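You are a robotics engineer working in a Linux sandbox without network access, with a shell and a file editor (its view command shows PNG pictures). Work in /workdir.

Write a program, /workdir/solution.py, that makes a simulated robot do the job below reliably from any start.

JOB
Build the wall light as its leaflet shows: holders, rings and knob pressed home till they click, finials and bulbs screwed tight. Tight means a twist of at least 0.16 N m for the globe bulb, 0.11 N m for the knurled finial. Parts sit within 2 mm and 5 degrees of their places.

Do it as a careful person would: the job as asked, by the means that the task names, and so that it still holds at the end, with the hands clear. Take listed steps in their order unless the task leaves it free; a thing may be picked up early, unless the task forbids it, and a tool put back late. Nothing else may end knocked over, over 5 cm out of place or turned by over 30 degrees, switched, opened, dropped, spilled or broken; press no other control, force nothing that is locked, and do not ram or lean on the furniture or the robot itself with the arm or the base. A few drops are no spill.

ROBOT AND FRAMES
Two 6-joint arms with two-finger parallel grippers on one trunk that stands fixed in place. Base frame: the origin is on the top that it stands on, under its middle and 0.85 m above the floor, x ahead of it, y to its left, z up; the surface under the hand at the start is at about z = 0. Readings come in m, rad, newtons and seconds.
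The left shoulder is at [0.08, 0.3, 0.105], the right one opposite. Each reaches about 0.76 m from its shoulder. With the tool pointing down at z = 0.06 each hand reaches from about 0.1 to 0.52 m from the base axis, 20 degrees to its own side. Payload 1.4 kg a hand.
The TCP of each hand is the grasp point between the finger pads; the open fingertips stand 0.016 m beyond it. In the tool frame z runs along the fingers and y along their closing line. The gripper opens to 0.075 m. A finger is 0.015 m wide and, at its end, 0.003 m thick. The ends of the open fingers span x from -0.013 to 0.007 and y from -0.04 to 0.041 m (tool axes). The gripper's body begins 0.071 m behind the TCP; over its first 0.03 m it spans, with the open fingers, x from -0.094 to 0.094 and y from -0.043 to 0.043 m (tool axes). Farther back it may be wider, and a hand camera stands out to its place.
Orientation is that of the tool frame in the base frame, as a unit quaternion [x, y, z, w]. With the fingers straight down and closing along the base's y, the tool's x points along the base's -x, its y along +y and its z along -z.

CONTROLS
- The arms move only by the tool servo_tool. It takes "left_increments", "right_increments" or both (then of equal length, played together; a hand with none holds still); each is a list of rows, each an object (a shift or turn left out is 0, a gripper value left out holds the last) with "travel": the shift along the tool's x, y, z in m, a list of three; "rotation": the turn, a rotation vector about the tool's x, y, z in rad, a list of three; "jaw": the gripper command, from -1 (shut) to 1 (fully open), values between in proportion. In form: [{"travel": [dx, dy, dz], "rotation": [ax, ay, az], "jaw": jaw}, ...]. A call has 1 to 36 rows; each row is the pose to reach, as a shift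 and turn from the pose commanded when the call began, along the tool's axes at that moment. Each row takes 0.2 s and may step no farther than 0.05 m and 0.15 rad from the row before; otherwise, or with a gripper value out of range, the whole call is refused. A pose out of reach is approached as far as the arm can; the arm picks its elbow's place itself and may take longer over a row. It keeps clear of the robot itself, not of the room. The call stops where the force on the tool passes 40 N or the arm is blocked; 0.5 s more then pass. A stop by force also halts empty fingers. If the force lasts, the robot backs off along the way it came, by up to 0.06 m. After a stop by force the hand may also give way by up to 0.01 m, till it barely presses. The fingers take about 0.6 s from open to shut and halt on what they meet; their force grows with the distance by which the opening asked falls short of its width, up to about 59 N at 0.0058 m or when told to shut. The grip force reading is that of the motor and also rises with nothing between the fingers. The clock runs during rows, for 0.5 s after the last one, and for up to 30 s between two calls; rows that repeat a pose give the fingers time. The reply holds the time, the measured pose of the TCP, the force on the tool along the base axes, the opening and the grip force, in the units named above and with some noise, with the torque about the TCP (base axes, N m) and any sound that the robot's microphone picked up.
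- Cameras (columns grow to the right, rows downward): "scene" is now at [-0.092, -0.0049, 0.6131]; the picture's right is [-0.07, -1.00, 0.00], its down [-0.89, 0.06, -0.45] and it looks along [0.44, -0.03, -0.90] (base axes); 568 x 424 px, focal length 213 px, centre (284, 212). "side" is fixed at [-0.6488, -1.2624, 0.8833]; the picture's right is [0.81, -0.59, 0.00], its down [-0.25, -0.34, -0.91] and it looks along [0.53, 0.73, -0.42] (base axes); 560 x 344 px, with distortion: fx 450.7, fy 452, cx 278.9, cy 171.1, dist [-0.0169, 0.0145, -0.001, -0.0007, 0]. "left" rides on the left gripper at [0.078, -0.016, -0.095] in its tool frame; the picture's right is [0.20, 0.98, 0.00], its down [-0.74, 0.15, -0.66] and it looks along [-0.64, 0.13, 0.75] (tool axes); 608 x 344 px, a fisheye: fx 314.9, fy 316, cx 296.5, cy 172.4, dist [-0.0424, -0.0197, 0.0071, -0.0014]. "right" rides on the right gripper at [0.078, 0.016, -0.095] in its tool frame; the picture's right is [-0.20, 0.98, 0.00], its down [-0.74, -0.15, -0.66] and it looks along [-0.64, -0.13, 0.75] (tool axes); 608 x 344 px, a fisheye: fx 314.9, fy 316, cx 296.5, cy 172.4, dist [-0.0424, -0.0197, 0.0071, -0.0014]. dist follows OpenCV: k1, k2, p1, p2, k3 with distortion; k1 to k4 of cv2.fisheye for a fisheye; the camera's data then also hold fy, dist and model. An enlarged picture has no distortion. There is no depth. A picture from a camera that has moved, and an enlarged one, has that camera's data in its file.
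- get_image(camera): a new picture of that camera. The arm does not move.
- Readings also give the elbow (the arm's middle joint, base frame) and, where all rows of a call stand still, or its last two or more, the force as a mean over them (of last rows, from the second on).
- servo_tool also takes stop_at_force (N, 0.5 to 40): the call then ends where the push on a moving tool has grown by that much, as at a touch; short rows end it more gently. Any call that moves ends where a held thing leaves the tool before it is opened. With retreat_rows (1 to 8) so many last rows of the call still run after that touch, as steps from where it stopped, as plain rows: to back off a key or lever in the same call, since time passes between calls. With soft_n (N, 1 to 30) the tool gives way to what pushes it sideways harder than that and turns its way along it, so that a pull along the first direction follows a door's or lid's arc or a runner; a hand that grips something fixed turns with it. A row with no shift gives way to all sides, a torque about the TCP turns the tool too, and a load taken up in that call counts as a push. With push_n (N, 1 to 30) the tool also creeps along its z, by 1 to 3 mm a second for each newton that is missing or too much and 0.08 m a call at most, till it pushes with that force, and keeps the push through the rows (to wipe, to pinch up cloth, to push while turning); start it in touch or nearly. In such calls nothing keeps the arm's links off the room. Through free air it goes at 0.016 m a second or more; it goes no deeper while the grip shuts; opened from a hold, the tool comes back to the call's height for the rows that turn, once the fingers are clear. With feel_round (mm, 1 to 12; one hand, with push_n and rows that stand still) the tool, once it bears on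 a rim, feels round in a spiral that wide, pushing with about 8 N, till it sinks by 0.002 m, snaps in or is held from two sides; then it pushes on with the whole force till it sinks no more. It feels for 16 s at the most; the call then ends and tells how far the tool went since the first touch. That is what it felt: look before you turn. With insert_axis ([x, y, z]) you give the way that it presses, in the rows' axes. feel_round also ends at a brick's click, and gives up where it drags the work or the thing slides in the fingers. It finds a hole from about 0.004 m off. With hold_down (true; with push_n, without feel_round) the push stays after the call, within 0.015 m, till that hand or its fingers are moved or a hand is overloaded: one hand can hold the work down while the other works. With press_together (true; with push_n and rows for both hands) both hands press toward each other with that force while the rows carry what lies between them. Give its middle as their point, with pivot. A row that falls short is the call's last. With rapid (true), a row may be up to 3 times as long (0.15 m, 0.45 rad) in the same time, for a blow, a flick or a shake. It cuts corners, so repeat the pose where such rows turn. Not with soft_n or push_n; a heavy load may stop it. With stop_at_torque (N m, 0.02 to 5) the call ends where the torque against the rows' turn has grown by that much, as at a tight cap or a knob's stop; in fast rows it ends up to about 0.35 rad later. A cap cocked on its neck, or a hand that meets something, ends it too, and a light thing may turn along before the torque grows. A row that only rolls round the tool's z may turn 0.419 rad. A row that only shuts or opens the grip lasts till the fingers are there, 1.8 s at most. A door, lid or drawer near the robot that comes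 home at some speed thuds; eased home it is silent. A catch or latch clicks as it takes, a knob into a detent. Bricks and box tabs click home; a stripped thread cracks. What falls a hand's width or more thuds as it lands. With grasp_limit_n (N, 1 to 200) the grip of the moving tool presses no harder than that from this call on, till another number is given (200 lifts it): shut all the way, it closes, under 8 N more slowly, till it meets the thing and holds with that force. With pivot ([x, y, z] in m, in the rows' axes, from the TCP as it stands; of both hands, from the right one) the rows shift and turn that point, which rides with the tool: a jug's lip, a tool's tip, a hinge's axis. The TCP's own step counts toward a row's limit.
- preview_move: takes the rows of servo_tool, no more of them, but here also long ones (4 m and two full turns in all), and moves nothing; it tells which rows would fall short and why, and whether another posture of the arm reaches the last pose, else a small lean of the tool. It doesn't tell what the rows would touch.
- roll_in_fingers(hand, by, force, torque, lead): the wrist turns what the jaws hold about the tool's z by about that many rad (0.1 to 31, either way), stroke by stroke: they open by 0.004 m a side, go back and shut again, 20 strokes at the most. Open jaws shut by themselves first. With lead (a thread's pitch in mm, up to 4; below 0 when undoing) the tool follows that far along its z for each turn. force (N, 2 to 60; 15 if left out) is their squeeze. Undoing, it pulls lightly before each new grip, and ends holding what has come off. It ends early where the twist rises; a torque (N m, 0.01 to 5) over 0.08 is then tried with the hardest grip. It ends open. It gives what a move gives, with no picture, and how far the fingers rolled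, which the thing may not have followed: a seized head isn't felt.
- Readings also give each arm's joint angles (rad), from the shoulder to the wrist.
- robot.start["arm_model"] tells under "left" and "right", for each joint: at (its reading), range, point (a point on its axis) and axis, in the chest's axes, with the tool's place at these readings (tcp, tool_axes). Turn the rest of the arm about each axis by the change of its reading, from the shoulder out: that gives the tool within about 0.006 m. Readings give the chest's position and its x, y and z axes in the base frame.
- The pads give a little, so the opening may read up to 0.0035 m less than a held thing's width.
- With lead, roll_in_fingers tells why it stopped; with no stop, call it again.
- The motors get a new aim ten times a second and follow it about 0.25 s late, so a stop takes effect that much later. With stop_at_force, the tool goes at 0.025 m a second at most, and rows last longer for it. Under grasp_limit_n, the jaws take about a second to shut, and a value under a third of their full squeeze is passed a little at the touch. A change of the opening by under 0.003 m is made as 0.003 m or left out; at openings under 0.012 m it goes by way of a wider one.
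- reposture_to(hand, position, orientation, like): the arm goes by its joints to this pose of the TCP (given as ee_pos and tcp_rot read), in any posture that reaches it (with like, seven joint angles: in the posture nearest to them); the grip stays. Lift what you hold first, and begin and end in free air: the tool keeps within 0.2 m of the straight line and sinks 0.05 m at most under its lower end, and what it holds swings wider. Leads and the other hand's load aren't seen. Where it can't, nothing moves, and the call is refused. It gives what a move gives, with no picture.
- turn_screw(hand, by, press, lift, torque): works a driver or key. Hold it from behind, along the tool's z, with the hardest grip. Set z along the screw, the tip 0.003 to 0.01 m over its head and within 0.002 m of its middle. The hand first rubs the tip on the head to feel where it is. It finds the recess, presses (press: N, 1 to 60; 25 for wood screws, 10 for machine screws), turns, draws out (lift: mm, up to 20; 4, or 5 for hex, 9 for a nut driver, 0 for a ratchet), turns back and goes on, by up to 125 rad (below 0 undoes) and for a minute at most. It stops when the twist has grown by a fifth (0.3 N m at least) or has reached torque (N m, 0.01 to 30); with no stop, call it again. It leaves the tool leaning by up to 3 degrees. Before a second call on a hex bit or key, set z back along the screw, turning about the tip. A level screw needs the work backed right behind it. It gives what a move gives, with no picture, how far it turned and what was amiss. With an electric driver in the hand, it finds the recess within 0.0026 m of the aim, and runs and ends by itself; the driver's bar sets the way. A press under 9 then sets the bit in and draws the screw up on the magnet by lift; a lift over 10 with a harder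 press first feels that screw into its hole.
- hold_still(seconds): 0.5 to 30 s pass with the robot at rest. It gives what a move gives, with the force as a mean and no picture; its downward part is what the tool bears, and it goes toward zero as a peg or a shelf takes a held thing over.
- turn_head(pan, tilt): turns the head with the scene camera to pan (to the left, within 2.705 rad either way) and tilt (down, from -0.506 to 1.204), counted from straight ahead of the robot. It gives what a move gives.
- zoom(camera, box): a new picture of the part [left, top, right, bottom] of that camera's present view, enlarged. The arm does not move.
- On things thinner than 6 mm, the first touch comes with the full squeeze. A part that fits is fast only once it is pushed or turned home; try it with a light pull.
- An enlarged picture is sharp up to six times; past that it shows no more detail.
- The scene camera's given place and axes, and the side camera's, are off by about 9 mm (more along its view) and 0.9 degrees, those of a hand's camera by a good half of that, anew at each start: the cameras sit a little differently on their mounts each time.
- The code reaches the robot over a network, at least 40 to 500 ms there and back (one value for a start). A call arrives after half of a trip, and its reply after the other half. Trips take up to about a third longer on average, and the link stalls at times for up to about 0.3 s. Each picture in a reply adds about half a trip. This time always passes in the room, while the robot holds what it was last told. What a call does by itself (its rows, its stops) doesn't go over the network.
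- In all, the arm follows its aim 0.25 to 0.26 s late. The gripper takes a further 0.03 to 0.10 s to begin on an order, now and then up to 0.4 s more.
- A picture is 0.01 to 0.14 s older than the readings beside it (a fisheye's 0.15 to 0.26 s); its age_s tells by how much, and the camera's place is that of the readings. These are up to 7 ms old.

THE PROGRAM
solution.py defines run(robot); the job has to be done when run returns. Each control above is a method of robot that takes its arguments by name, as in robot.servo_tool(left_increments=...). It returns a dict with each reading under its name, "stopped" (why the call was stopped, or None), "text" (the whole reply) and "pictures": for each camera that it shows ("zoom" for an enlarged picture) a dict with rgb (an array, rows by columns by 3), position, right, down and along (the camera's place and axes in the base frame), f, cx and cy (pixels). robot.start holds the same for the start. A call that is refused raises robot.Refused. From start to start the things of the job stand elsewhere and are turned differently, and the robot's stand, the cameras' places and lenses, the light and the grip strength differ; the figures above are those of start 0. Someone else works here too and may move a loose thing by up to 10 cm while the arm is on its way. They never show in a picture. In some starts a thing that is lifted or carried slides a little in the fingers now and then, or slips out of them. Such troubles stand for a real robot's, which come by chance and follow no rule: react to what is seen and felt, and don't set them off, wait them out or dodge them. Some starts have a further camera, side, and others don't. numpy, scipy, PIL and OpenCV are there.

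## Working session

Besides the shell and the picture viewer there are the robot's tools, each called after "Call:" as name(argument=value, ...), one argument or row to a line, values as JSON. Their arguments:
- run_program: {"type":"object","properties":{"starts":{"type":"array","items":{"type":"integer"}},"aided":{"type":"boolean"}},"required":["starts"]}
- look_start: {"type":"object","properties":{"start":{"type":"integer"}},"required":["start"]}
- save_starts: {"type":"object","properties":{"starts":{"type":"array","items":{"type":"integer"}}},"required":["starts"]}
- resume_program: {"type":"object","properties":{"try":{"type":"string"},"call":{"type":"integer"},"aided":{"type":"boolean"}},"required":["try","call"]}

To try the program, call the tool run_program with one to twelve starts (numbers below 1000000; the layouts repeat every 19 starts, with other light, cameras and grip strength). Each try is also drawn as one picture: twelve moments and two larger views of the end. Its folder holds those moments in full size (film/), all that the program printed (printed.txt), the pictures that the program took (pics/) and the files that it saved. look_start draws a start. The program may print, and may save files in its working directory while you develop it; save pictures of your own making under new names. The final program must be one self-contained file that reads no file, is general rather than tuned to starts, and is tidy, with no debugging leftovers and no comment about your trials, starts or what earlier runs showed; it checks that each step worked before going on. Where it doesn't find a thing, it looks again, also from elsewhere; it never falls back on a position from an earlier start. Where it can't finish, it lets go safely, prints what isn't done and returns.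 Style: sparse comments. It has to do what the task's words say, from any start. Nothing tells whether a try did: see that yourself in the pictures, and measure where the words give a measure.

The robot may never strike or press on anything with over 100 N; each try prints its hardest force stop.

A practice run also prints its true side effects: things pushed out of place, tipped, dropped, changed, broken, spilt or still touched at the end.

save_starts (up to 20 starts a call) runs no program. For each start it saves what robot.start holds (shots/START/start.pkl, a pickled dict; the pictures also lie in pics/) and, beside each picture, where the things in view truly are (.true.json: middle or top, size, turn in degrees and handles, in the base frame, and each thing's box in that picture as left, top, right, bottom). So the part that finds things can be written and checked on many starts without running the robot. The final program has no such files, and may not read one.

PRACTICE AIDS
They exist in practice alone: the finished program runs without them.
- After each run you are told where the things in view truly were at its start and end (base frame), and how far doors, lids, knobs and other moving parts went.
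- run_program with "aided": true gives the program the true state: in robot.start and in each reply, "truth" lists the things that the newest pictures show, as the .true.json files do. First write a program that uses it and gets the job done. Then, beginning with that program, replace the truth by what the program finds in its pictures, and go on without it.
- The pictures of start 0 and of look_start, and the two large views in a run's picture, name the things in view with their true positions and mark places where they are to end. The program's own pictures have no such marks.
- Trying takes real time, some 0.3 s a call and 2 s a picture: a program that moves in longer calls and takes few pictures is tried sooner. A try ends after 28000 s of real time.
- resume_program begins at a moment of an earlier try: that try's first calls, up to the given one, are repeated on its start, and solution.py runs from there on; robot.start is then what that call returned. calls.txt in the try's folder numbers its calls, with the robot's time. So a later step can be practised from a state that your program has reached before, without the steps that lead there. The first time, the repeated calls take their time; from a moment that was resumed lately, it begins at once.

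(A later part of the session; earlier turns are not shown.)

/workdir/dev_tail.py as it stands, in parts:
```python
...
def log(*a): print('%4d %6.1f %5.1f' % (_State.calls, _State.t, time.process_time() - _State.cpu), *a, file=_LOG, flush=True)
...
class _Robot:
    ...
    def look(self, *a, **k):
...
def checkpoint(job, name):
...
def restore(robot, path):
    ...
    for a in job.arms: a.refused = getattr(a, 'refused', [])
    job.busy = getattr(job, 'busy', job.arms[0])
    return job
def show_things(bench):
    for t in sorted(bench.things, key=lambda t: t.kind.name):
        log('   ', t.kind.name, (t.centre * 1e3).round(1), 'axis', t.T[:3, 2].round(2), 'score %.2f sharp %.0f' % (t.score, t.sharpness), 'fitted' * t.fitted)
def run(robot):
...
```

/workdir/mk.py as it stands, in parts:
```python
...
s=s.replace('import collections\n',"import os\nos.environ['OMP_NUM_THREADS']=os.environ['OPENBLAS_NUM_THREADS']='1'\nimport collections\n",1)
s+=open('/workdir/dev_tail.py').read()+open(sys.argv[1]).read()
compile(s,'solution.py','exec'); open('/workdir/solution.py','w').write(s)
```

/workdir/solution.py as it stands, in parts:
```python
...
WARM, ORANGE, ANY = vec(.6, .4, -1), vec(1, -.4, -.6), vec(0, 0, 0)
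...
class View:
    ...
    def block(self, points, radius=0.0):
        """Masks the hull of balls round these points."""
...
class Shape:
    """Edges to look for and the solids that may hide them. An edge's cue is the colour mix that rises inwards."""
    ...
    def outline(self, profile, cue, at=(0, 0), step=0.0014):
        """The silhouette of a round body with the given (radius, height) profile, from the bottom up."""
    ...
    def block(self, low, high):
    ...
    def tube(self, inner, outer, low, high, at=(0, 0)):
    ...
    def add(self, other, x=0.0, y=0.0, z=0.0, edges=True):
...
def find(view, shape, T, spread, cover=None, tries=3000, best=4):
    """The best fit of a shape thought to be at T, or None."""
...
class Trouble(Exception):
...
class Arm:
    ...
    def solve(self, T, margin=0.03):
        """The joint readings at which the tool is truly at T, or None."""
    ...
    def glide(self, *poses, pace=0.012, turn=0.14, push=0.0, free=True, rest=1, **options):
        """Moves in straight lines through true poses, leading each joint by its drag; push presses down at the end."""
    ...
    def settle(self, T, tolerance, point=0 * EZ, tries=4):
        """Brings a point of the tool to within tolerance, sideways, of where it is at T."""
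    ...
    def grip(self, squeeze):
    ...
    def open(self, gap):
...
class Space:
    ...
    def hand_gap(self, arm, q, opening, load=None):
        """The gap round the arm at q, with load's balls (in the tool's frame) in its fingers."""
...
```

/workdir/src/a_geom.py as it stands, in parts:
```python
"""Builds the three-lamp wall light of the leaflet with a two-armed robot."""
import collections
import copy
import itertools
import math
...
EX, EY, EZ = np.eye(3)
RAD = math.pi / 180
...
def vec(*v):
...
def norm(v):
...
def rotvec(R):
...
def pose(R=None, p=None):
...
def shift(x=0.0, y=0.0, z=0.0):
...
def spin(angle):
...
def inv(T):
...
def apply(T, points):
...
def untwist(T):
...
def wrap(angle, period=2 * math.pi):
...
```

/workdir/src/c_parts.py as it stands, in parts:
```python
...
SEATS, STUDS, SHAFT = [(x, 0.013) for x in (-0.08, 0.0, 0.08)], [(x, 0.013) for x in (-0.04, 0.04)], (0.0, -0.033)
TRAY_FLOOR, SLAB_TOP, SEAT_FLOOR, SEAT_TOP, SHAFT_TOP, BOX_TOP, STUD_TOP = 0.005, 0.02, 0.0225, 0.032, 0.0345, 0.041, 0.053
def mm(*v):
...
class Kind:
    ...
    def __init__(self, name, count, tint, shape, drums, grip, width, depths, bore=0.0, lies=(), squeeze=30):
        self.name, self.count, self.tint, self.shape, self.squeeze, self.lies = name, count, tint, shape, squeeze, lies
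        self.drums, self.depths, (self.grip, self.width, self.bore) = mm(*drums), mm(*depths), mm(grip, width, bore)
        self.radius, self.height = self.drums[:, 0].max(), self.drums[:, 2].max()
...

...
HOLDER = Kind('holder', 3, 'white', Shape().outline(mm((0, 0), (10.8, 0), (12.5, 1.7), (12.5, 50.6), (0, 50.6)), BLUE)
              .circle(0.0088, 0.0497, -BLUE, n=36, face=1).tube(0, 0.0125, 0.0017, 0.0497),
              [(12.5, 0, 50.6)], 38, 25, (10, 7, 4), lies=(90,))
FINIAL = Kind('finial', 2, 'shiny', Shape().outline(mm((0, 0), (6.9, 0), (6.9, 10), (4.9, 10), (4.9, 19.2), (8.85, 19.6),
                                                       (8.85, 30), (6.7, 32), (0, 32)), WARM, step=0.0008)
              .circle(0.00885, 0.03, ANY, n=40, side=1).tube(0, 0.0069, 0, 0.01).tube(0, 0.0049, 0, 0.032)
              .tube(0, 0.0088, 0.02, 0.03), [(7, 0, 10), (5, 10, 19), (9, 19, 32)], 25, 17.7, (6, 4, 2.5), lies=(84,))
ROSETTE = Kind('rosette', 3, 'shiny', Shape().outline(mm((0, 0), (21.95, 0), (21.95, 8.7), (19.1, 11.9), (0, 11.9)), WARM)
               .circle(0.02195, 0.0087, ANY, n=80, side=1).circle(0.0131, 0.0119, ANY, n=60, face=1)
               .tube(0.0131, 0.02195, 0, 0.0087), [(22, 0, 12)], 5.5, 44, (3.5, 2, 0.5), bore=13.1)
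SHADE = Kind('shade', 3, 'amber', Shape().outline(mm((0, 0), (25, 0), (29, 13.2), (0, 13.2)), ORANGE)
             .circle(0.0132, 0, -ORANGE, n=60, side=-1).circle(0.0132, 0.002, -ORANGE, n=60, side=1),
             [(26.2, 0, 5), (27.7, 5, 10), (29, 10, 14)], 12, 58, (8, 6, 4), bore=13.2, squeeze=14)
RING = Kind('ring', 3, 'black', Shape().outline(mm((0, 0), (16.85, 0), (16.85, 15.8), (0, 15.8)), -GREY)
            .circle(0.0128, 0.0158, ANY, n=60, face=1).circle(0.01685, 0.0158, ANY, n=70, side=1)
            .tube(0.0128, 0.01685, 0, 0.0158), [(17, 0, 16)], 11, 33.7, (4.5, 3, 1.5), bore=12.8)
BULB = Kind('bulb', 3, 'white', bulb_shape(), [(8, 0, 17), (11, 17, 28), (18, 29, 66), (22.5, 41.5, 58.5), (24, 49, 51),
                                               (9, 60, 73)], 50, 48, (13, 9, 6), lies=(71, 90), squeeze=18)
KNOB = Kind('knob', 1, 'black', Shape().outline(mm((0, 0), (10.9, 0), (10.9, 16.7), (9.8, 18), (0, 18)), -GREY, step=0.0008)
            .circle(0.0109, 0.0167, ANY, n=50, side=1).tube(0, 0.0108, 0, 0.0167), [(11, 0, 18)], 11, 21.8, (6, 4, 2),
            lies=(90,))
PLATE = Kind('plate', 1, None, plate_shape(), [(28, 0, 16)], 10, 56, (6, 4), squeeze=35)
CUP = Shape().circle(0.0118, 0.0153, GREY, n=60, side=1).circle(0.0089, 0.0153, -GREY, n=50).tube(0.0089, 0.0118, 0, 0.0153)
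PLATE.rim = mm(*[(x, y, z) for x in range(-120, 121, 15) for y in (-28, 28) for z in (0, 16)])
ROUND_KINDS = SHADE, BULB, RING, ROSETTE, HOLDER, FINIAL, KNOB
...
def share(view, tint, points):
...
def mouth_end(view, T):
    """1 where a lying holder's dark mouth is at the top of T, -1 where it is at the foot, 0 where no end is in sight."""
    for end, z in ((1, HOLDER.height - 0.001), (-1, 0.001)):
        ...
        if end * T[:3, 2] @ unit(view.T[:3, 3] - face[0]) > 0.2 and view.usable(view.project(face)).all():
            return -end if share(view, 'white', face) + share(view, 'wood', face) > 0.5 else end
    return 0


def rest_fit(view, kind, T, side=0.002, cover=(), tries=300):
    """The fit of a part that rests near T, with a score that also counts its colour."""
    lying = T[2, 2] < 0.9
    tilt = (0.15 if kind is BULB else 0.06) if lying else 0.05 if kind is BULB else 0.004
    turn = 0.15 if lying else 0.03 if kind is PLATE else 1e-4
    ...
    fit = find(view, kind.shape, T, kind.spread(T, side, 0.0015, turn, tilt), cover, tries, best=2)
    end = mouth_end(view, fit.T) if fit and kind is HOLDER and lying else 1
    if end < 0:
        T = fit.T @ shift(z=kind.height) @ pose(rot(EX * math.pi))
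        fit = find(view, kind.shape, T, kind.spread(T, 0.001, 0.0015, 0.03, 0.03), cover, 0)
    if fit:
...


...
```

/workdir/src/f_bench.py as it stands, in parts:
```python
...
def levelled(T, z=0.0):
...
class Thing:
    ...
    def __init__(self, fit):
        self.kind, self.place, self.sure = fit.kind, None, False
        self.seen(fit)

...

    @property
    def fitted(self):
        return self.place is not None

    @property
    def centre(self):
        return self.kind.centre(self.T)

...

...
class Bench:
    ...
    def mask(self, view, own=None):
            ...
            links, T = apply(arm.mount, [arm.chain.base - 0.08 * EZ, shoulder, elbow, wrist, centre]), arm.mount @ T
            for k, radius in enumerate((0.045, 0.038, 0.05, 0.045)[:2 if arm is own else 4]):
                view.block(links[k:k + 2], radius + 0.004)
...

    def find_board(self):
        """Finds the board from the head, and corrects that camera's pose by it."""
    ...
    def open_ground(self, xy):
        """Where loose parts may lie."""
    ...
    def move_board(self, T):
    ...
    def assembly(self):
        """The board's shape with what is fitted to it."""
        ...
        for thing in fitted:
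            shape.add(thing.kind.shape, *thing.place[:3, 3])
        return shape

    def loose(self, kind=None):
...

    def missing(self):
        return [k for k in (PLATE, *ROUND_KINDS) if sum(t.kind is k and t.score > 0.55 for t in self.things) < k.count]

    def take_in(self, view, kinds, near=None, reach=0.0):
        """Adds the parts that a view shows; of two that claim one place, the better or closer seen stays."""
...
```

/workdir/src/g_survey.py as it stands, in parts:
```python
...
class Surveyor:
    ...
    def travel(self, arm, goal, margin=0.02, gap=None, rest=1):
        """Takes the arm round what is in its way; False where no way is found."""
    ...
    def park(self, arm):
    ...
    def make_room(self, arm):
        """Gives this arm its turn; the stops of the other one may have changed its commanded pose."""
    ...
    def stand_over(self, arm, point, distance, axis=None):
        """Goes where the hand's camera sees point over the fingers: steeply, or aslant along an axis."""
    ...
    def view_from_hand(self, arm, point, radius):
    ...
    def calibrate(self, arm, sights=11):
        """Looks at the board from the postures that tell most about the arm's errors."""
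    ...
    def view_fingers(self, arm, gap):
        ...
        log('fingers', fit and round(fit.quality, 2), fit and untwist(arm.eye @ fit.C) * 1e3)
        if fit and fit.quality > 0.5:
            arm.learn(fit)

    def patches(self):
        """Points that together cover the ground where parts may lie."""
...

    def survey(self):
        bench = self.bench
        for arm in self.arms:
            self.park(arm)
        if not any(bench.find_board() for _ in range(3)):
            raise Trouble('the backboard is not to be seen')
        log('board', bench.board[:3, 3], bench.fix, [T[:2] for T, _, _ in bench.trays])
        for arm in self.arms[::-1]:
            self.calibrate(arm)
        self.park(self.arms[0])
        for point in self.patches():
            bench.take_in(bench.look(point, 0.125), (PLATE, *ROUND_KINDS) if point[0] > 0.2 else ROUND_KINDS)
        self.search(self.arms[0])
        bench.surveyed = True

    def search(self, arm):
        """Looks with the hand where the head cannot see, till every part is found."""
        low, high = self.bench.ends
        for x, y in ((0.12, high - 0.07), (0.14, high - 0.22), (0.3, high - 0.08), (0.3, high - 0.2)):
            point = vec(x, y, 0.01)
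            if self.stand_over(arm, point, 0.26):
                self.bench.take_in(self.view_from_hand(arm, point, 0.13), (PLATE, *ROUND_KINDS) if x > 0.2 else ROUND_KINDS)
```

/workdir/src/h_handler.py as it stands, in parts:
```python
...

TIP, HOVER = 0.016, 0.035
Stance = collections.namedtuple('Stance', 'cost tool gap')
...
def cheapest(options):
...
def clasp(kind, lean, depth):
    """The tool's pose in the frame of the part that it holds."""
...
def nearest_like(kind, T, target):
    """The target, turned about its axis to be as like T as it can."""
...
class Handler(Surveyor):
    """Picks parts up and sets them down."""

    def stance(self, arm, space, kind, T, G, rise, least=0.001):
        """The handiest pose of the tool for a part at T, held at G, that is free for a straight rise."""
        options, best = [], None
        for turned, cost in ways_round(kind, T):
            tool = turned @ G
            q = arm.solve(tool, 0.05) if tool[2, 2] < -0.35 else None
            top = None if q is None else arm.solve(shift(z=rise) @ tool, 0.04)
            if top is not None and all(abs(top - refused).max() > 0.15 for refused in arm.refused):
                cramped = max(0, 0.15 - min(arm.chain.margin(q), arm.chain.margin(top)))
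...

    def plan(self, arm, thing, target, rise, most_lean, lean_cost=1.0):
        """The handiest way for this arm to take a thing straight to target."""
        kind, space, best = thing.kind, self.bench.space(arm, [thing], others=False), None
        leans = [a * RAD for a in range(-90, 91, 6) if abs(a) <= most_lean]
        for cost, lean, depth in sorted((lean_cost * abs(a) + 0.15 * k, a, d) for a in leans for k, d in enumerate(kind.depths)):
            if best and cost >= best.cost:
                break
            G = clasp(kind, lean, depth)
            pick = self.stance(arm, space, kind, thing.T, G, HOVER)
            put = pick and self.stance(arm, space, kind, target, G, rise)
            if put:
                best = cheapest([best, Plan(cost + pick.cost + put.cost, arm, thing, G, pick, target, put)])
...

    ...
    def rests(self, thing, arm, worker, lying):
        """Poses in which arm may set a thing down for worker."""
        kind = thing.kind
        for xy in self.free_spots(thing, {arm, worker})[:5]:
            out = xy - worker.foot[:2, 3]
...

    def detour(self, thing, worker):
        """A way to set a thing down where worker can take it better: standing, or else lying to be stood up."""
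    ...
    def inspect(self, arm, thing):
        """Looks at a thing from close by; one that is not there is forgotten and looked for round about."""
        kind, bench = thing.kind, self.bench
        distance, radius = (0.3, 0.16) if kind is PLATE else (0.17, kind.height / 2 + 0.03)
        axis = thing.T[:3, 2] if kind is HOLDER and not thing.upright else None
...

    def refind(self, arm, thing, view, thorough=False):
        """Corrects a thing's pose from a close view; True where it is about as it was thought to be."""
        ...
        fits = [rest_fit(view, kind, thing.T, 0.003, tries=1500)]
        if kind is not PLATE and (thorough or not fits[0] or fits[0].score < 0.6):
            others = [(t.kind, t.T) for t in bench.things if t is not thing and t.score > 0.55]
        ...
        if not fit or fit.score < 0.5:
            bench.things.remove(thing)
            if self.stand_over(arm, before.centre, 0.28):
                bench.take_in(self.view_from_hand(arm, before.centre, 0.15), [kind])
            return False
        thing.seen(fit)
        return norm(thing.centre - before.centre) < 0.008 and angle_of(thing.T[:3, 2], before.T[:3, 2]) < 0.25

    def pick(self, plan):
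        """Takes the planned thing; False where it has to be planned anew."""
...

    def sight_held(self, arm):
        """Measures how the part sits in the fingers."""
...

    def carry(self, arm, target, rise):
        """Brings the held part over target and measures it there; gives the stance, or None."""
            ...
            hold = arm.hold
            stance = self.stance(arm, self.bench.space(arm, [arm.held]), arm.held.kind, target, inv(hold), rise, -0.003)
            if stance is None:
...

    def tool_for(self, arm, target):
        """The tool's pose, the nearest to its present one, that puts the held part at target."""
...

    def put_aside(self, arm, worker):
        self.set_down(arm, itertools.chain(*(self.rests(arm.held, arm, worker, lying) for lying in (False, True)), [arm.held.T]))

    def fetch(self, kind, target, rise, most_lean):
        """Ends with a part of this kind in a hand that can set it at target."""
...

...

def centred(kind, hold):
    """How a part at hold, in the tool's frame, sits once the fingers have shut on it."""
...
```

```bash
cd /workdir && cp -r src tmp/src_bak1 && python3 - <<'EOF'
import re
def sub(f,a,b,n=1):
    s=open(f).read(); assert s.count(a)>=1,(f,a); open(f,'w').write(s.replace(a,b) if n==0 else s.replace(a,b,n))
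c='src/c_parts.py'
sub(c,"""        self.name, self.count, self.tint, self.shape, self.squeeze, self.lies = name, count, tint, shape, squeeze, lies
""","""        self.name, self.count, self.tint, self.squeeze, self.lies = name, count, tint, squeeze, lies
        self.shape = self.outside = shape
""")
sub(c,"PLATE.rim = ","SHADE.outside = Shape().outline(mm((25, 0), (29, 13.2), (0, 13.2)), ORANGE).tube(0.0132, 0.025, 0, 0.002).tube(0.025, 0.026, 0, 0.012)\nPLATE.rim = ")
sub(c,'''    """1 where a lying holder's dark mouth is at the top of T, -1 where it is at the foot, 0 where no end is in sight."""''','''    """1 where a holder's dark mouth is at the top of T, -1 where it is at the foot, 0 where no end is in sight."""''')
sub(c,"""            return -end if share(view, 'white', face) + share(view, 'wood', face) > 0.5 else end""","""            shut = share(view, 'white', face) + share(view, 'wood', face) * (abs(T[2, 2]) < 0.9)
            return -end if shut > 0.5 else end""")
sub(c,"    lying = T[2, 2] < 0.9\n","    lying = abs(T[2, 2]) < 0.9\n")
sub(c,"if fit and kind is HOLDER and lying else 1","if fit and kind is HOLDER else 1")
sub(c,"kind.spread(T, 0.001, 0.0015, 0.03, 0.03)","kind.spread(T, 0.001, 0.0015, turn / 5, tilt / 2)")
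f='src/f_bench.py'
sub(f,"""        self.kind, self.place, self.sure = fit.kind, None, False
""","""        self.kind, self.place, self.sure, self.strikes, self.turned = fit.kind, None, False, 0, 0.0
""")
sub(f,"""            shape.add(thing.kind.shape, *thing.place[:3, 3])
""","""            shaded = thing.kind is ROSETTE and any(t.kind is SHADE and t.place[0, 3] == thing.place[0, 3] for t in fitted)
            shape.add(thing.kind.outside, *thing.place[:3, 3], edges=not shaded)
""")
sub(f,"""    def missing(self):
        return [k for k in (PLATE, *ROUND_KINDS) if sum(t.kind is k and t.score > 0.55 for t in self.things) < k.count]
""","""    def missing(self):
        known = [t.kind for t in self.things if t.fitted or t.likely]
        return [k for k in (PLATE, *ROUND_KINDS) if known.count(k) < k.count]
""")
sub(f,"""    @property
    def centre(self):""","""    @property
    def likely(self):
        return self.score > 0.5 and self.strikes < 4

    @property
    def centre(self):""")
sub(f,"""            for k, radius in enumerate((0.045,""","""            view.block(apply(arm.foot, mm(*[(x, s * y, z) for x in (-28, 28) for s in (-1, 1) for y, z in ((100, 0), (45, 80))])))
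            for k, radius in enumerate((0.045,""")
g='src/g_survey.py'
s=open(g).read()
s=s[:s.index('    def patches(self):')]+'''    def survey(self):
        bench = self.bench
        for arm in self.arms:
            self.park(arm)
        if not any(bench.find_board() for _ in range(3)):
            raise Trouble('the backboard is not to be seen')
        log('board', bench.board[:3, 3], bench.fix, [T[:2] for T, _, _ in bench.trays])
        for arm in self.arms[::-1]:
            self.calibrate(arm)
        self.overlook((PLATE, *ROUND_KINDS))
        high = bench.ends[1]
        for x, y in ((0.12, high - 0.07), (0.14, high - 0.22), (0.3, high - 0.08), (0.3, high - 0.2)):
            self.scan(vec(x, y, 0.01), (PLATE, *ROUND_KINDS) if x > 0.2 else ROUND_KINDS)
        for _ in self.searches(bench.missing, bench.board[:3, 3]):
            if not bench.missing():
                break
        bench.surveyed = True

    def overlook(self, kinds):
        """Looks the bench over with the head."""
        self.park(self.busy)
        low, high = self.bench.ends
        for x, y in itertools.product((0.33, 0.11), np.linspace(high - 0.11, low + 0.11, 4)):
            self.bench.take_in(self.bench.look(vec(x, y, 0), 0.125), [k for k in kinds if k is not PLATE or x > 0.2])

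    def scan(self, point, kinds):
        """Looks round a point with the nearer hand."""
        arm = min(self.arms, key=lambda arm: norm(arm.foot[:2, 3] - point[:2]))
        self.make_room(arm)
        if self.stand_over(arm, point, 0.26):
            self.bench.take_in(self.view_from_hand(arm, point, 0.13), kinds)

    def searches(self, wanted, near):
        """Looks for the kinds that wanted() names, ever farther from near; pauses before each look."""
        low, high = self.bench.ends
        grid = [vec(x, y, 0.01) for x in (0.07, 0.22, 0.37) for y in np.linspace(low + 0.03, high - 0.03, 7)]
        yield
        self.scan(vec(*near[:2], 0.01), wanted())
        yield
        self.overlook(wanted())
        for point in sorted(grid, key=lambda p: norm(p - near)):
            yield
            self.scan(point, wanted())
'''
open(g,'w').write(s)

h='src/h_handler.py'
sub(h,'''    """Picks parts up and sets them down."""

    def stance(self, arm, space, kind, T, G, rise, least=0.001):
        """The handiest pose of the tool for a part at T, held at G, that is free for a straight rise."""
        options, best = [], None
''','''    """Picks parts up and sets them down."""

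    def __init__(self, robot):
        super().__init__(robot)
        self.least, self.lost_at = 0.001, None

    def stance(self, arm, space, kind, T, G, rise, slack=0.0):
        """The handiest pose of the tool for a part at T, held at G, that is free for a straight rise."""
        options, best, least = [], None, self.least - slack
''')
sub(h,"inv(hold), rise, -0.003)","inv(hold), rise, 0.004)")
sub(h,'''    def plan(self, arm, thing, target, rise, most_lean, lean_cost=1.0):
        """The handiest way for this arm to take a thing straight to target."""
        kind, space, best = thing.kind, self.bench.space(arm, [thing], others=False), None
        leans = [a * RAD for a in range(-90, 91, 6) if abs(a) <= most_lean]
        for cost, lean, depth in sorted((lean_cost * abs(a) + 0.15 * k, a, d) for a in leans for k, d in enumerate(kind.depths)):
            if best and cost >= best.cost:
                break
            G = clasp(kind, lean, depth)
            pick = self.stance(arm, space, kind, thing.T, G, HOVER)
            put = pick and self.stance(arm, space, kind, target, G, rise)
''','''    def plan(self, arm, thing, target, rise, most_lean, lean_cost=1.0, start=None):
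        """The handiest way for this arm to take a thing, from where it is or from start, straight to target."""
        kind, space, best = thing.kind, self.bench.space(arm, [thing], others=False), None
        leans = [a * RAD for a in range(-90, 91, 6) if abs(a) <= most_lean]
        doubt = 0.3 * thing.strikes + 2 * max(0, 0.7 - thing.score)
        for cost, lean, depth in sorted((doubt + lean_cost * abs(a) + 0.15 * k, a, d) for a in leans for k, d in enumerate(kind.depths)):
            if best and cost >= best.cost:
                break
            G = clasp(kind, lean, depth)
            pick = self.stance(arm, space, kind, thing.T if start is None else start, G, HOVER)
            put = pick and self.stance(arm, space, kind, target, G, rise)
''')
sub(h,'''        """Looks at a thing from close by; one that is not there is forgotten and looked for round about."""''','''        """Looks at a thing from close by."""''')
sub(h,"        kind, bench = thing.kind, self.bench\n        distance, radius","        kind = thing.kind\n        distance, radius")
sub(h,"""            bench.things.remove(thing)
            if self.stand_over(arm, before.centre, 0.28):
                bench.take_in(self.view_from_hand(arm, before.centre, 0.15), [kind])
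            return False
""","""            self.lose(thing, before.centre)
            return False
""")
s=open(h).read()
a,b=s.index('    def pick(self, plan):'),s.index('    def sight_held(')
s=s[:a]+'''    def lose(self, thing, point):
        self.bench.things.remove(thing)
        self.lost_at = point

    def take(self, plan):
        """Shuts the fingers on the planned thing; False where it has to be planned anew."""
        arm, thing, kind = plan.arm, plan.thing, plan.thing.kind
        self.make_room(arm)
        if not thing.upright and (thing.sharpness < 3500 or not thing.sure) and not self.inspect(arm, thing):
            return False
        taken, planned = plan.pick.tool @ inv(plan.clasp), arm.solve(shift(z=HOVER) @ plan.pick.tool)
        above = arm.solve(shift(z=HOVER) @ nearest_like(kind, taken, thing.T) @ plan.clasp, 0.01)
        if above is None or not self.travel(arm, above, gap=min(0.075, plan.pick.gap + 0.02), rest=2):
            arm.refused.append(planned)
            return False
        view = self.view_from_hand(arm, thing.centre, 0.11 if kind is PLATE else max(kind.radius, kind.height / 2) + 0.02)
        if not self.refind(arm, thing, view):
            return False
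        tool = nearest_like(kind, taken, thing.T) @ plan.clasp
        reach = min(HOVER, kind.height - kind.grip + kind.depths[0] + 0.004 if thing.upright else kind.radius + 0.012)
        stopped = arm.glide(shift(z=reach) @ tool, gap=plan.pick.gap)
        arm.settle(shift(z=reach) @ tool, 0.001)
        stopped = stopped or arm.glide(shift(z=0.004) @ tool, pace=0.008) or arm.glide(tool, rest=0)
        log('at part', stopped, (arm.tool[:3, 3] - tool[:3, 3]) * 1e3, arm.force)
        if not stopped and arm.tool[2, 3] - tool[2, 3] < 0.005:
            arm.settle(tool, 0.001, tries=2)
        if not stopped and norm(arm.tool[:3, 3] - tool[:3, 3]) < 0.0035:
            hold = inv(arm.tool) @ nearest_like(kind, taken, thing.T)
            arm.grip(kind.squeeze)
            log('gripped', arm.opening, arm.reply[arm.name + '_grip_force'], (arm.tool[:3, 3] - tool[:3, 3]) * 1e3)
            if -0.005 < arm.opening - kind.width < 0.002:
                arm.held, arm.hold = thing, centred(kind, hold)
                return True
            arm.open(plan.pick.gap)
        else:
            arm.refused.append(planned)
        arm.glide(shift(z=HOVER) @ tool)
        thing.sharpness, thing.strikes = 1, thing.strikes + 1
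        return False

    def pick(self, plan):
        if self.take(plan):
            plan.arm.glide(shift(z=0.012) @ plan.arm.tool, shift(z=HOVER) @ plan.arm.tool)
        return self.holding(plan.arm)

    def holding(self, arm):
        """Is the part still in the fingers? One that has slipped out is forgotten."""
        if arm.held and arm.opening < arm.held.kind.width - 0.007:
            log('LOST', arm.held.kind.name, arm.opening, arm.tool[:3, 3] * 1e3)
            self.lose(arm.held, arm.tool[:3, 3])
            arm.held = None
        return arm.held is not None

'''+s[b:]
a,b=s.index('    def fetch(self, kind'),s.index('def centred(')
s=s[:a]+'''    def handiest(self, thing, target, rise):
        """The plan that suits target best, wherever the thing is now; a closer shave where there is no other."""
        for self.least in (0.001, -0.002, -0.005):
            plan = cheapest(self.plan(arm, thing, target, rise, MOST_LEAN, start=target) for arm in self.arms)
            if plan:
                return plan
        raise Trouble(f'no hand reaches the place of the {thing.kind.name}')

    def fetch(self, kind, target, rise, spare_lean):
        """Ends with a part of this kind in a hand that can set it at target."""
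        bench, searches, detours = self.bench, None, 0
        for _ in range(16):
            if kind in bench.missing():
                searches = searches or self.searches(lambda: [kind], target[:3, 3] if self.lost_at is None else self.lost_at)
                any(kind not in bench.missing() for _ in searches)
            things = sorted((t for t in bench.loose(kind) if t.likely), key=lambda t: t.strikes - t.score)
            if not things:
                raise Trouble(f'no {kind.name} is to be found')
            ideal = self.handiest(things[0], target, rise)
            lean = min(MOST_LEAN, abs(math.asin(ideal.clasp[0, 2])) / RAD + spare_lean + 12 * max(0, detours - 1) + 1)
            plan = cheapest(self.plan(arm, thing, target, rise, lean) for thing in things for arm in self.arms)
            direct = plan is not None
            plan = plan or next(filter(None, (self.detour(thing, ideal.arm) for thing in things)), None)
            if plan is None:
                log('no plan', kind.name, [t.centre * 1e3 for t in things])
                self.make_room(min(self.arms, key=lambda arm: norm(arm.foot[:3, 3] - things[0].centre)))
                things[0].strikes += 2
                self.inspect(self.busy, things[0])
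                continue
            log('plan', kind.name, plan.arm.name, 'direct' * direct, 'cost %.2f' % plan.cost, plan.thing.centre * 1e3, 'lean %.0f' % (math.asin(plan.clasp[0, 2]) / RAD), '%.2f %.3f %.2f %.3f' % (plan.pick.cost, plan.pick.gap, plan.put.cost, plan.put.gap), plan.target[:3, 3] * 1e3)
            if self.pick(plan):
                if direct:
                    return plan
                self.set_down(plan.arm, itertools.chain([plan.target], self.resorts(plan.arm, ideal.arm)))
                detours += 1
        raise Trouble(f'the {kind.name} will not come to hand')


'''+s[b:]
s=s.replace('''    def put_aside(self, arm, worker):
        self.set_down(arm, itertools.chain(*(self.rests(arm.held, arm, worker, lying) for lying in (False, True)), [arm.held.T]))
''','''    def resorts(self, arm, worker):
        """All poses in which the held part might be set down, the one that it came from last."""
        thing = arm.held
        return itertools.chain(self.rests(thing, arm, worker, False), self.rests(thing, arm, worker, True), [thing.T])
''')
s=s.replace("TIP, HOVER = 0.016, 0.035","TIP, HOVER, MOST_LEAN = 0.016, 0.035, 54")
s=s.replace("""        if kind is not PLATE and (thorough or not fits[0] or fits[0].score < 0.6):""","""        if kind is not PLATE and bench.open_ground(thing.centre[:2]) and (thorough or not fits[0] or fits[0].score < 0.6):""")
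s=s.replace("if fit and fit.quality > 0.5:\n                arm.hold","if fit and fit.quality > 0.42:\n                arm.hold")
open(h,'w').write(s)
EOF
cat > src/i_job.py <<'EOF'


# ---------------------------------------------------------------- assembly

# a part's places on the board, the heights of its foot there and as it enters, and the lean in degrees to spare
Step = collections.namedtuple('Step', 'kind places height entry fixing lean')
STEPS = [Step(HOLDER, SEATS, 0.0222, SEAT_TOP, 'press', 18), Step(PLATE, SEATS[1:2], 0.028, 0.0585, 'lower', 24),
         Step(FINIAL, STUDS, 0.044, STUD_TOP, 'screw', 12), Step(ROSETTE, SEATS, 0.044, 0.0728, 'lower', 24),
         Step(SHADE, SEATS, 0.056, 0.0728, 'lower', 24), Step(RING, SEATS, 0.059, 0.0728, 'press', 24),
         Step(BULB, SEATS, 0.055, 0.0728, 'screw', 42), Step(KNOB, [SHAFT], 0.0225, SHAFT_TOP, 'press', 18)]
Thread = collections.namedtuple('Thread', 'pitch turns torque squeeze')
THREADS = {FINIAL: Thread(0.001, 6, 0.11, 60), BULB: Thread(0.003, 3, 0.16, 30)}
PROBES = [(0, 0)] + [(r * math.cos(a), r * math.sin(a)) for r, n in ((0.001, 5), (0.002, 9)) for a in np.arange(n) * 2 * math.pi / n]
TURN = 2 * math.pi


def swung(T, about, angle):
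    return pose(p=about[:3, 3]) @ spin(angle) @ pose(p=-about[:3, 3]) @ T


class Job(Handler):
    """Fits the parts to the board."""

    def sight_board(self, arm, at, least=0.36, cover=None):
        """The fit of the board round one of its points; its level is where that point lies for this arm."""
        bench = self.bench
        view = self.view_from_hand(arm, apply(bench.board, (*at, 0.04)), 0.085)
        if arm.held:
            cover = [(arm.held.kind.outside, inv(arm.eye) @ arm.hold)]
        elif cover:
            cover = [(cover.kind.outside, inv(view.T) @ cover.T)]
        for doubt in (1, 8) if least > 0.3 else (1,):
            spread = np.diag(vec(0.001 * doubt, 0.001 * doubt, 0.0005, 0.002, 0.002, 0.008 * doubt))
            fit = find(view, bench.assembly(), bench.board, spread, cover, 1000 * doubt)
            log('board', fit and round(fit.quality, 2), fit and fit.count, fit and untwist(inv(bench.board) @ fit.T) * 1e3)
            if fit and fit.quality > least:
                board = levelled(fit.T)
                fit.level = pose(p=apply(fit.T, (*at, 0.05)) - apply(board, (*at, 0.05))) @ board
                bench.move_board(levelled(fit.level))
                return fit
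        return None

    def aim(self, arm, at):
        """Sights the board; where the held part hides it, first from one side."""
        fit, home, tool = self.sight_board(arm, at), arm.q, arm.tool
        for side in (0.07, -0.07) * (fit is None):
            q = arm.solve(shift(z=0.015) @ tool @ shift(y=side))
            fit = q is not None and self.travel(arm, q, rest=2) and self.sight_board(arm, at)
            if fit and self.travel(arm, home, rest=2):
                return (self.sight_board(arm, at, 0.1) or fit).level
        return fit.level if fit else None

    def foot(self, arm, target):
        """Where the held part's foot is, from target."""
        return apply(arm.tool, arm.hold[:3, 3]) - target[:3, 3]

    def enter(self, arm, step, target, probes):
        """Feels the held part in over its rim; gives the place where it went in, or None."""
        entry, push = step.entry - step.height, 4 if step.fixing == 'press' else 0
        for x, y in probes:
            at = lambda z: self.tool_for(arm, shift(x, y, entry + z) @ target)
            arm.glide(at(0.003), pace=0.006)
            arm.settle(at(0.003), 0.0005, arm.hold[:3, 3], tries=3)
            if not self.holding(arm):
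                return None
            before = self.foot(arm, target)
            arm.glide(at(-0.007), pace=0.004, free=False, rest=2, push=push)
            off = self.foot(arm, target)
            log('probe', before * 1e3, off * 1e3, entry * 1e3, arm.force)
            if not self.holding(arm):
                return None
            if off[2] < entry - 0.0017:
                return shift(*off[:2] / 2) @ target
        arm.glide(at(0.014))
        return None

    def press(self, arm, step, target):
        """Presses the held part home, harder and harder till it clicks."""
        clicked = lambda: 'snap' in arm.heard or 'click' in arm.heard
        arm.grip(60)
        for force in (6, 12, 18, 24, 29, 33):
            if clicked() or not self.holding(arm):
                break
            arm.glide(self.tool_for(arm, target), push=force, free=False, rest=2)
            log('press', force, self.foot(arm, target) * 1e3, arm.force, arm.opening)
        arm.glide(arm.tool, free=False)
        return clicked()

    def lower(self, arm, step, target):
        """Lets the held part down till it rests."""
        arm.glide(self.tool_for(arm, shift(z=0.003) @ target), free=False, pace=0.008)
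        for depth in (0.004, 0.008):
            arm.glide(self.tool_for(arm, shift(z=-depth) @ target), free=False, pace=0.004, rest=2)
            log('lower', self.foot(arm, target) * 1e3, arm.force)
            down = self.foot(arm, target)[2] < 0.002
            if down:
                break
        arm.glide(arm.tool, free=False)
        return down

    def sweep(self, arm, thing, tool, target):
        """How far the hand can turn from tool round the upright through target: forward (clockwise) and back."""
        space, ends = self.bench.space(arm, [thing]), []
        for step in (-0.1, 0.1):
            angle, last = 0.0, arm.solve(tool, 0.0)
            while last is not None:
                q = arm.solve(shift(z=-0.003) @ swung(tool, target, angle + step), 0.05)
                if q is None or abs(q - last).max() > 0.35 or space.hand_gap(arm, q, thing.kind.width + 0.01) < self.least:
                    break
                angle, last = angle + step, q
            ends.append(angle)
        return ends

    def swing(self, arm, tool, target, angles, heights, **options):
        """Turns the hand between two angles, the part between two heights; gives the stop and the angle reached."""
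        shares = np.linspace(0, 1, 2 + int(abs(angles[1] - angles[0]) / 0.2))[1:]
        stopped = arm.glide(*(swung(shift(z=np.interp(s, (0, 1), heights)) @ tool, target, np.interp(s, (0, 1), angles))
                              for s in shares), free=False, **options)
        middle = sum(angles) / 2
        return stopped, middle + wrap(rotvec(arm.tool[:3, :3] @ tool[:3, :3].T)[2] - middle)

    def screw(self, arm, step, target):
        """Turns the held part in, stroke by stroke; True where it came tight after its thread's turns."""
        thing, thread, tool = arm.held, THREADS[step.kind], self.tool_for(arm, target)
        height = lambda more=0.0: thread.pitch * max(0, thread.turns - (thing.turned + more) / TURN)
        low, high = self.sweep(arm, thing, tool, target)
        angle, snug, fresh = 0.0, False, thing.turned == 0
        log('sweep', low, high)
        arm.glide(shift(z=height() - 0.003) @ tool, free=False, pace=0.004)
        while thing.turned < (thread.turns + 2) * TURN and high - low > 0.25:
            if angle - low < min(0.4, (high - low) / 2):
                arm.open(step.kind.width + 0.01)
                stopped, angle = self.swing(arm, tool, target, (angle, high), [height()] * 2, turn=0.28, rapid=True)
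                high = angle - 0.1 if stopped else high
            arm.grip(thread.squeeze if snug or thing.turned > 1.5 * TURN else step.kind.squeeze)
            if not self.holding(arm):
                return False
            end = max(low, angle - 0.35) if snug else low
            stopped, reached = self.swing(arm, tool, target, (angle, end), (height() - 0.002, height(angle - end) - 0.002),
                                          turn=0.02 if snug else 0.14, stop_at_torque=thread.torque * (1.7 if snug else 1.4))
            thing.turned, angle = thing.turned + max(angle - reached, 0.05), reached
            log('stroke', round(thing.turned / RAD), snug, (stopped or '')[:50], (self.foot(arm, target) - height() * EZ) * 1e3, arm.torque, arm.opening)
            tight = 'torque' in (stopped or '') or arm.torque[2] > thread.torque + 0.09
            if tight and snug:
                return thing.turned > 0.8 * thread.turns * TURN
            snug, low = tight, angle + 0.1 if stopped and not tight else low
            if fresh and high - low < 0.7 and thing.turned > 1:
                break
        return False

    def insert(self, arm, step, at, rise):
        """Sets the held part into its place; gives that place as the arm sees it, or None."""
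        place = shift(*at, step.height)
        for probes in (PROBES[:6], PROBES, PROBES[:6]):
            if not self.carry(arm, self.bench.board @ place, rise):
                break
            board = self.aim(arm, at)
            if board is None:
                raise Trouble('the backboard is not where it was')
            arm.heard = ''
            target = self.enter(arm, step, board @ place, probes)
            if target is not None or not arm.held:
                return target
        if arm.held:
            self.set_down(arm, self.resorts(arm, arm))
        return None

    def sight_place(self, arm, step, at, thing):
        """How far above its place a part sits that has just been let go, or None where it is not seen there."""
        kind, board = step.kind, self.sight_board(arm, at, cover=thing)
        if board is None:
            return None
        place, reach = board.T @ shift(*at, step.height), step.entry - step.height
        board.view.cov = np.zeros((6, 6))
        fit = find(board.view, kind.outside, place @ shift(z=min(reach, 0.01) / 2), np.diag((5e-4, 5e-4, 0.004, 0.01, 0.01, 1e-4)),
                   [(self.bench.assembly(), board.C)], 500)
        log('place', fit and round(fit.quality, 2), fit and fit.count, fit and untwist(inv(place) @ fit.T) * 1e3)
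        return (inv(place) @ fit.T)[2, 3] if fit and fit.quality > 0.35 else None

    def seated(self, step, at):
        """A loose part that has got into its place, if there is one."""
        p = apply(self.bench.board, (*at, 0))
        return next((t for t in self.bench.loose(step.kind)
                     if t.upright and norm((t.T[:3, 3] - p)[:2]) < 0.005 and 0.015 < t.T[2, 3] < step.entry), None)

    def fit(self, step, at):
        """Fits one part; after a mishap it takes the part anew, where it sits or wherever it has got to."""
        bench, place, rise = self.bench, shift(*at, step.height), step.entry - step.height + 0.014
        for arm in self.arms:
            arm.refused = []
        for _ in range(7):
            thing = self.seated(step, at)
            if thing:
                plan = self.handiest(thing, thing.T, 0.01)
                log('retake', plan.arm.name, thing.centre * 1e3)
                plan.arm.heard = ''
                target = shift(*thing.T[:2, 3], step.height) @ levelled(bench.board) @ pose(p=-bench.board[:3, 3]) if self.take(plan) else None
            else:
                plan = self.fetch(step.kind, bench.board @ place, rise, step.lean)
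                plan.thing.turned = 0.0
                target = self.insert(plan.arm, step, at, rise)
            if target is None:
                continue
            arm, thing = plan.arm, plan.thing
            felt = getattr(self, step.fixing)(arm, step, target)
            if not self.holding(arm):
                continue
            self.release(arm, min(plan.put.gap, step.kind.width + 0.012), rise)
            high = self.sight_place(arm, step, at, thing)
            log('DONE' if felt else 'FAILED', step.kind.name, at, high)
            if felt:
                thing.place = place
                bench.move_board(bench.board)
                return
            thing.T = bench.board @ shift(z=thing.T[2, 3] - step.height if high is None else high) @ place
        raise Trouble(f'the {step.kind.name} will not go home')

    def build(self):
        self.survey()
        for step in STEPS:
            for at in step.places:
                self.fit(step, at)

    def finish(self):
        """Sets down what is held, clears the hands and names what is not fitted."""
        for arm in self.arms:
            with contextlib.suppress(Trouble, self.robot.Refused):
                if self.holding(arm):
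                    self.set_down(arm, self.resorts(arm, arm))
                self.park(arm)
        fitted = [t.kind for t in self.bench.things if t.fitted]
        return [f'{s.kind.count - fitted.count(s.kind)} x {s.kind.name}' for s in STEPS if fitted.count(s.kind) < s.kind.count]
EOF
python3 - <<'EOF'
f='/workdir/src/i_job.py'; s=open(f).read()
s=s.replace("target = shift(*thing.T[:2, 3], step.height) @ levelled(bench.board) @ pose(p=-bench.board[:3, 3]) if self.take(plan) else None","target = pose(bench.board[:3, :3], (*thing.T[:2, 3], step.height)) if self.take(plan) else None")
open(f,'w').write(s)
f='/workdir/src/a_geom.py'; s=open(f).read(); open(f,'w').write(s.replace("import collections\n","import collections\nimport contextlib\n"))
f='/workdir/dev_tail.py'; s=open(f).read()
s=s.replace("    job.busy = getattr(job, 'busy', job.arms[0])\n","""    job.busy = getattr(job, 'busy', job.arms[0])
    for k, v in dict(least=0.001, lost_at=None).items(): vars(job).setdefault(k, v)
    for t in job.bench.things:
        for k, v in dict(strikes=0, turned=0.0).items(): vars(t).setdefault(k, v)
""")
s+='''def go_on(job):
    try:
        if not job.bench.surveyed:
            job.survey(); show_things(job.bench); checkpoint(job, 'survey')
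        for step in STEPS:
            for k, at in enumerate(step.places):
                if not any(t.fitted and t.kind is step.kind and abs(t.place[0, 3] - at[0]) < 0.01 for t in job.bench.things):
                    job.fit(step, at); checkpoint(job, step.kind.name + str(k))
    except Trouble as e:
        log('TROUBLE', e); print(e); show_things(job.bench)
    left = job.finish(); print('left:', left); log('left:', left)
    job.bench.look(job.bench.board[:3, 3] + (0, 0, 0.05), 0.15)
'''
open(f,'w').write(s)
EOF
cat > ex/full.py <<'EOF'
def develop(robot):
    go_on(Job(robot))
EOF
cat > ex/r1.py <<'EOF'
def develop(robot):
    job = restore(robot, '/workdir/runs/025_start11/ck_ring2.pkl')
    for t in job.bench.things:
        if t.fitted and t.kind is RING: t.place[2, 3] = 0.059
    job.bench.move_board(job.bench.board); show_things(job.bench)
    go_on(job)
EOF
python3 mk.py ex/r1.py && python3 -m pyflakes solution.py 2>/dev/null | head
```

```text
(no output)
```

Call:
resume_program(
  try="025_start11",
  call=690,
)

```text
start 11: the program ran to its end; ended at 1311 s after 25 calls; force stops 0; side effects: none; picture: runs/029_start11/film.png
truly, at the start (base frame, m): light backboard middle [0.283, 0.189, 0.027], turned 37.0 degrees; rosette middle [0.305, 0.405, 0.011], turned -90.0 degrees; amber shade middle [0.238, -0.024, 0.012], turned -90.0 degrees; rosette middle [0.305, 0.483, 0.011], turned -90.0 degrees; amber shade middle [0.243, -0.125, 0.012], turned -5.0 degrees; rosette middle [0.305, 0.561, 0.011], turned -90.0 degrees; amber shade middle [0.238, -0.2, 0.012], turned -90.0 degrees; cover plate middle [0.408, 0.49, 0.013], turned -90.0 degrees; lamp holder middle [0.106, 0.531, 0.013], turned -166.0 degrees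; shade ring middle [0.318, -0.024, 0.013], turned -90.0 degrees; globe bulb middle [0.377, -0.002, 0.028], turned -86.0 degrees; lamp holder middle [0.077, 0.599, 0.013], turned -41.0 degrees; shade ring middle [0.311, -0.118, 0.013], turned 96.0 degrees; globe bulb middle [0.396, -0.108, 0.042], turned -90.0 degrees; lamp holder middle [0.235, 0.518, 0.031], turned -90.0 degrees; shade ring middle [0.318, -0.184, 0.013], turned -90.0 degrees
truly, at the end (base frame, m): light backboard middle [0.283, 0.189, 0.027], turned 37.0 degrees; rosette middle [0.339, 0.247, 0.05], turned -113.0 degrees; amber shade middle [0.211, 0.151, 0.063], turned -25.0 degrees; rosette middle [0.276, 0.199, 0.05], turned -83.0 degrees; amber shade middle [0.275, 0.2, 0.063], turned -42.0 degrees; rosette middle [0.212, 0.151, 0.05], turned 128.0 degrees; amber shade middle [0.34, 0.248, 0.063], turned -24.0 degrees; cover plate middle [0.275, 0.199, 0.036], turned -143.0 degrees; lamp holder middle [0.212, 0.151, 0.048], turned 113.0 degrees; shade ring middle [0.212, 0.151, 0.067], turned -23.0 degrees; globe bulb middle [0.377, -0.002, 0.028], turned -85.0 degrees; lamp holder middle [0.339, 0.248, 0.048], turned 173.0 degrees; shade ring middle [0.275, 0.199, 0.067], turned 133.0 degrees; globe bulb middle [0.212, 0.151, 0.1], turned -109.0 degrees; lamp holder middle [0.275, 0.199, 0.048], turned -158.0 degrees; shade ring middle [0.339, 0.248, 0.067], turned -38.0 degrees
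the right arm finds no way to its rest
left: ['3 x bulb', '1 x knob']
```

```bash
cd /workdir && cut -c1-220 runs/029_start11/log.txt
```

```text
 690    0.0   0.0     bulb [451.4 102.4  50. ] axis [-0.01  0.01  1.  ] score 0.43 sharp 1519 
 690    0.0   0.0     bulb [ 381.1 -183.1   56. ] axis [-0.01  0.    1.  ] score 0.88 sharp 1485 
 690    0.0   0.0     bulb [349.8   8.8  30.1] axis [-0.97  0.21  0.1 ] score 0.89 sharp 1546 
 690    0.0   0.0     bulb [381.  -99.3  56.4] axis [-0.01  0.    1.  ] score 0.94 sharp 1518 
 690    0.0   0.0     finial [295.6 231.   69. ] axis [0. 0. 1.] score 0.65 sharp 7123 fitted
 690    0.0   0.0     finial [232.3 182.1  69. ] axis [0. 0. 1.] score 0.63 sharp 7211 fitted
 690    0.0   0.0     finial [233.8 386.4  14.7] axis [-0.98 -0.04  0.22] score 0.40 sharp 1561 
 690    0.0   0.0     holder [200.7 157.6  47.5] axis [0. 0. 1.] score 0.91 sharp 5595 fitted
 690    0.0   0.0     holder [327.3 255.5  47.5] axis [0. 0. 1.] score 0.89 sharp 5587 fitted
 690    0.0   0.0     holder [264.  206.6  47.5] axis [0. 0. 1.] score 0.91 sharp 5565 fitted
 690    0.0   0.0     knob [110.9 363.7  10.7] axis [-1.    0.02 -0.04] score 0.76 sharp 1645 
 690    0.0   0.0     knob [161.7 389.2   9.1] axis [-0. -0.  1.] score 0.97 sharp 1681 
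 690    0.0   0.0     plate [264.  206.6  36. ] axis [0. 0. 1.] score 0.85 sharp 2187 fitted
 690    0.0   0.0     ring [200.7 157.6  67. ] axis [0. 0. 1.] score 0.68 sharp 7537 fitted
 690    0.0   0.0     ring [327.3 255.5  67. ] axis [0. 0. 1.] score 0.73 sharp 7316 fitted
 690    0.0   0.0     ring [264.  206.6  67. ] axis [0. 0. 1.] score 0.55 sharp 7427 fitted
 690    0.0   0.0     rosette [200.7 157.6  50. ] axis [0. 0. 1.] score 0.97 sharp 6620 fitted
 690    0.0   0.0     rosette [327.3 255.5  50. ] axis [0. 0. 1.] score 0.92 sharp 6672 fitted
 690    0.0   0.0     rosette [264.  206.6  50. ] axis [0. 0. 1.] score 0.97 sharp 6654 fitted
 690    0.0   0.0     shade [200.7 157.6  63. ] axis [0. 0. 1.] score 0.61 sharp 5619 fitted
 690    0.0   0.0     shade [264.  206.6  63. ] axis [0. 0. 1.] score 0.76 sharp 5568 fitted
 690    0.0   0.0     shade [327.3 255.5  63. ] axis [0. 0. 1.] score 0.65 sharp 5433 fitted
 690    0.0   1.1 plan bulb right direct cost 0.49 [381.01 -99.31  56.44] lean 18 0.08 0.064 0.10 0.064 [200.68 157.61  55.  ]
 694 1280.5   1.4 refind bulb [np.float64(0.88)] [ 1.72 -1.92  0.12] [ 0.04 -0.05  1.  ] True
 698 1285.9   1.4 at part None [ 0.   -0.21 -0.27] [-1.9 -0.9  1.4]
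 699 1288.0   1.4 gripped 0.0466 14.5 [ 0.41 -1.14 -2.05]
 702 1293.4   1.6 held bulb 0.48 64 [-0.64 -0.14 -2.11 -3.16  3.39  1.  ]
 703 1293.4   2.0 board 0.55 396 [-0.6   1.79  0.74  0.39  1.54 -8.97]
 706 1298.8   2.0 probe [-0.33 -0.08 20.31] [-0.37 -1.47  9.02] 17.800000000000004 [2.5 7.7 3.2]
 706 1298.8   2.0 sweep -0.9999999999999999 1.0999999999999999
 709 1303.9   2.1 stroke 57 False  [0.3  0.41 0.21] [-0.4  -0.02  0.06] 0.0466
 712 1308.7   2.1 stroke 60 False  [0.36 0.22 0.22] [ 0.2  -0.06  0.06] 0.0466
 714 1310.1   2.5 board 0.63 448 [-0.33 -0.21  1.05  0.31 -1.32 -3.21]
 714 1310.1   2.5 place 0.67 82 [-0.    0.    8.12  1.25 -0.26  0.  ]
 714 1310.1   2.5 FAILED bulb (-0.08, 0.013) 0.008115979096534581
 714 1310.1   2.6 retake left [198.54 159.14 113.12]
 714 1310.1   2.7 TROUBLE the right arm finds no way to its rest
 714 1310.1   2.7     bulb [451.4 102.4  50. ] axis [-0.01  0.01  1.  ] score 0.43 sharp 1519 
 714 1310.1   2.7     bulb [ 381.1 -183.1   56. ] axis [-0.01  0.    1.  ] score 0.88 sharp 1485 
 714 1310.1   2.7     bulb [349.8   8.8  30.1] axis [-0.97  0.21  0.1 ] score 0.89 sharp 1546 
 714 1310.1   2.7     bulb [198.5 159.1 113.1] axis [0. 0. 1.] score 0.88 sharp 3631 
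 714 1310.1   2.7     finial [294.4 231.4  69. ] axis [0. 0. 1.] score 0.65 sharp 7123 fitted
 714 1310.1   2.7     finial [230.5 183.2  69. ] axis [0. 0. 1.] score 0.63 sharp 7211 fitted
 714 1310.1   2.7     finial [233.8 386.4  14.7] axis [-0.98 -0.04  0.22] score 0.40 sharp 1561 
 714 1310.1   2.7     holder [198.5 159.1  47.5] axis [0. 0. 1.] score 0.91 sharp 5595 fitted
 714 1310.1   2.7     holder [326.3 255.5  47.5] axis [0. 0. 1.] score 0.89 sharp 5587 fitted
 714 1310.1   2.7     holder [262.4 207.3  47.5] axis [0. 0. 1.] score 0.91 sharp 5565 fitted
 714 1310.1   2.7     knob [110.9 363.7  10.7] axis [-1.    0.02 -0.04] score 0.76 sharp 1645 
 714 1310.1   2.7     knob [161.7 389.2   9.1] axis [-0. -0.  1.] score 0.97 sharp 1681 
 714 1310.1   2.7     plate [262.4 207.3  36. ] axis [0. 0. 1.] score 0.85 sharp 2187 fitted
 714 1310.1   2.7     ring [198.5 159.1  67. ] axis [0. 0. 1.] score 0.68 sharp 7537 fitted
 714 1310.1   2.7     ring [326.3 255.5  67. ] axis [0. 0. 1.] score 0.73 sharp 7316 fitted
 714 1310.1   2.7     ring [262.4 207.3  67. ] axis [0. 0. 1.] score 0.55 sharp 7427 fitted
 714 1310.1   2.7     rosette [198.5 159.1  50. ] axis [0. 0. 1.] score 0.97 sharp 6620 fitted
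 714 1310.1   2.7     rosette [326.3 255.5  50. ] axis [0. 0. 1.] score 0.92 sharp 6672 fitted
 714 1310.1   2.7     rosette [262.4 207.3  50. ] axis [0. 0. 1.] score 0.97 sharp 6654 fitted
 714 1310.1   2.7     shade [198.5 159.1  63. ] axis [0. 0. 1.] score 0.61 sharp 5619 fitted
 714 1310.1   2.7     shade [262.4 207.3  63. ] axis [0. 0. 1.] score 0.76 sharp 5568 fitted
 714 1310.1   2.7     shade [326.3 255.5  63. ] axis [0. 0. 1.] score 0.65 sharp 5433 fitted
 714 1310.1   2.7 left: ['3 x bulb', '1 x knob']
 715 1310.1   2.7 end
```

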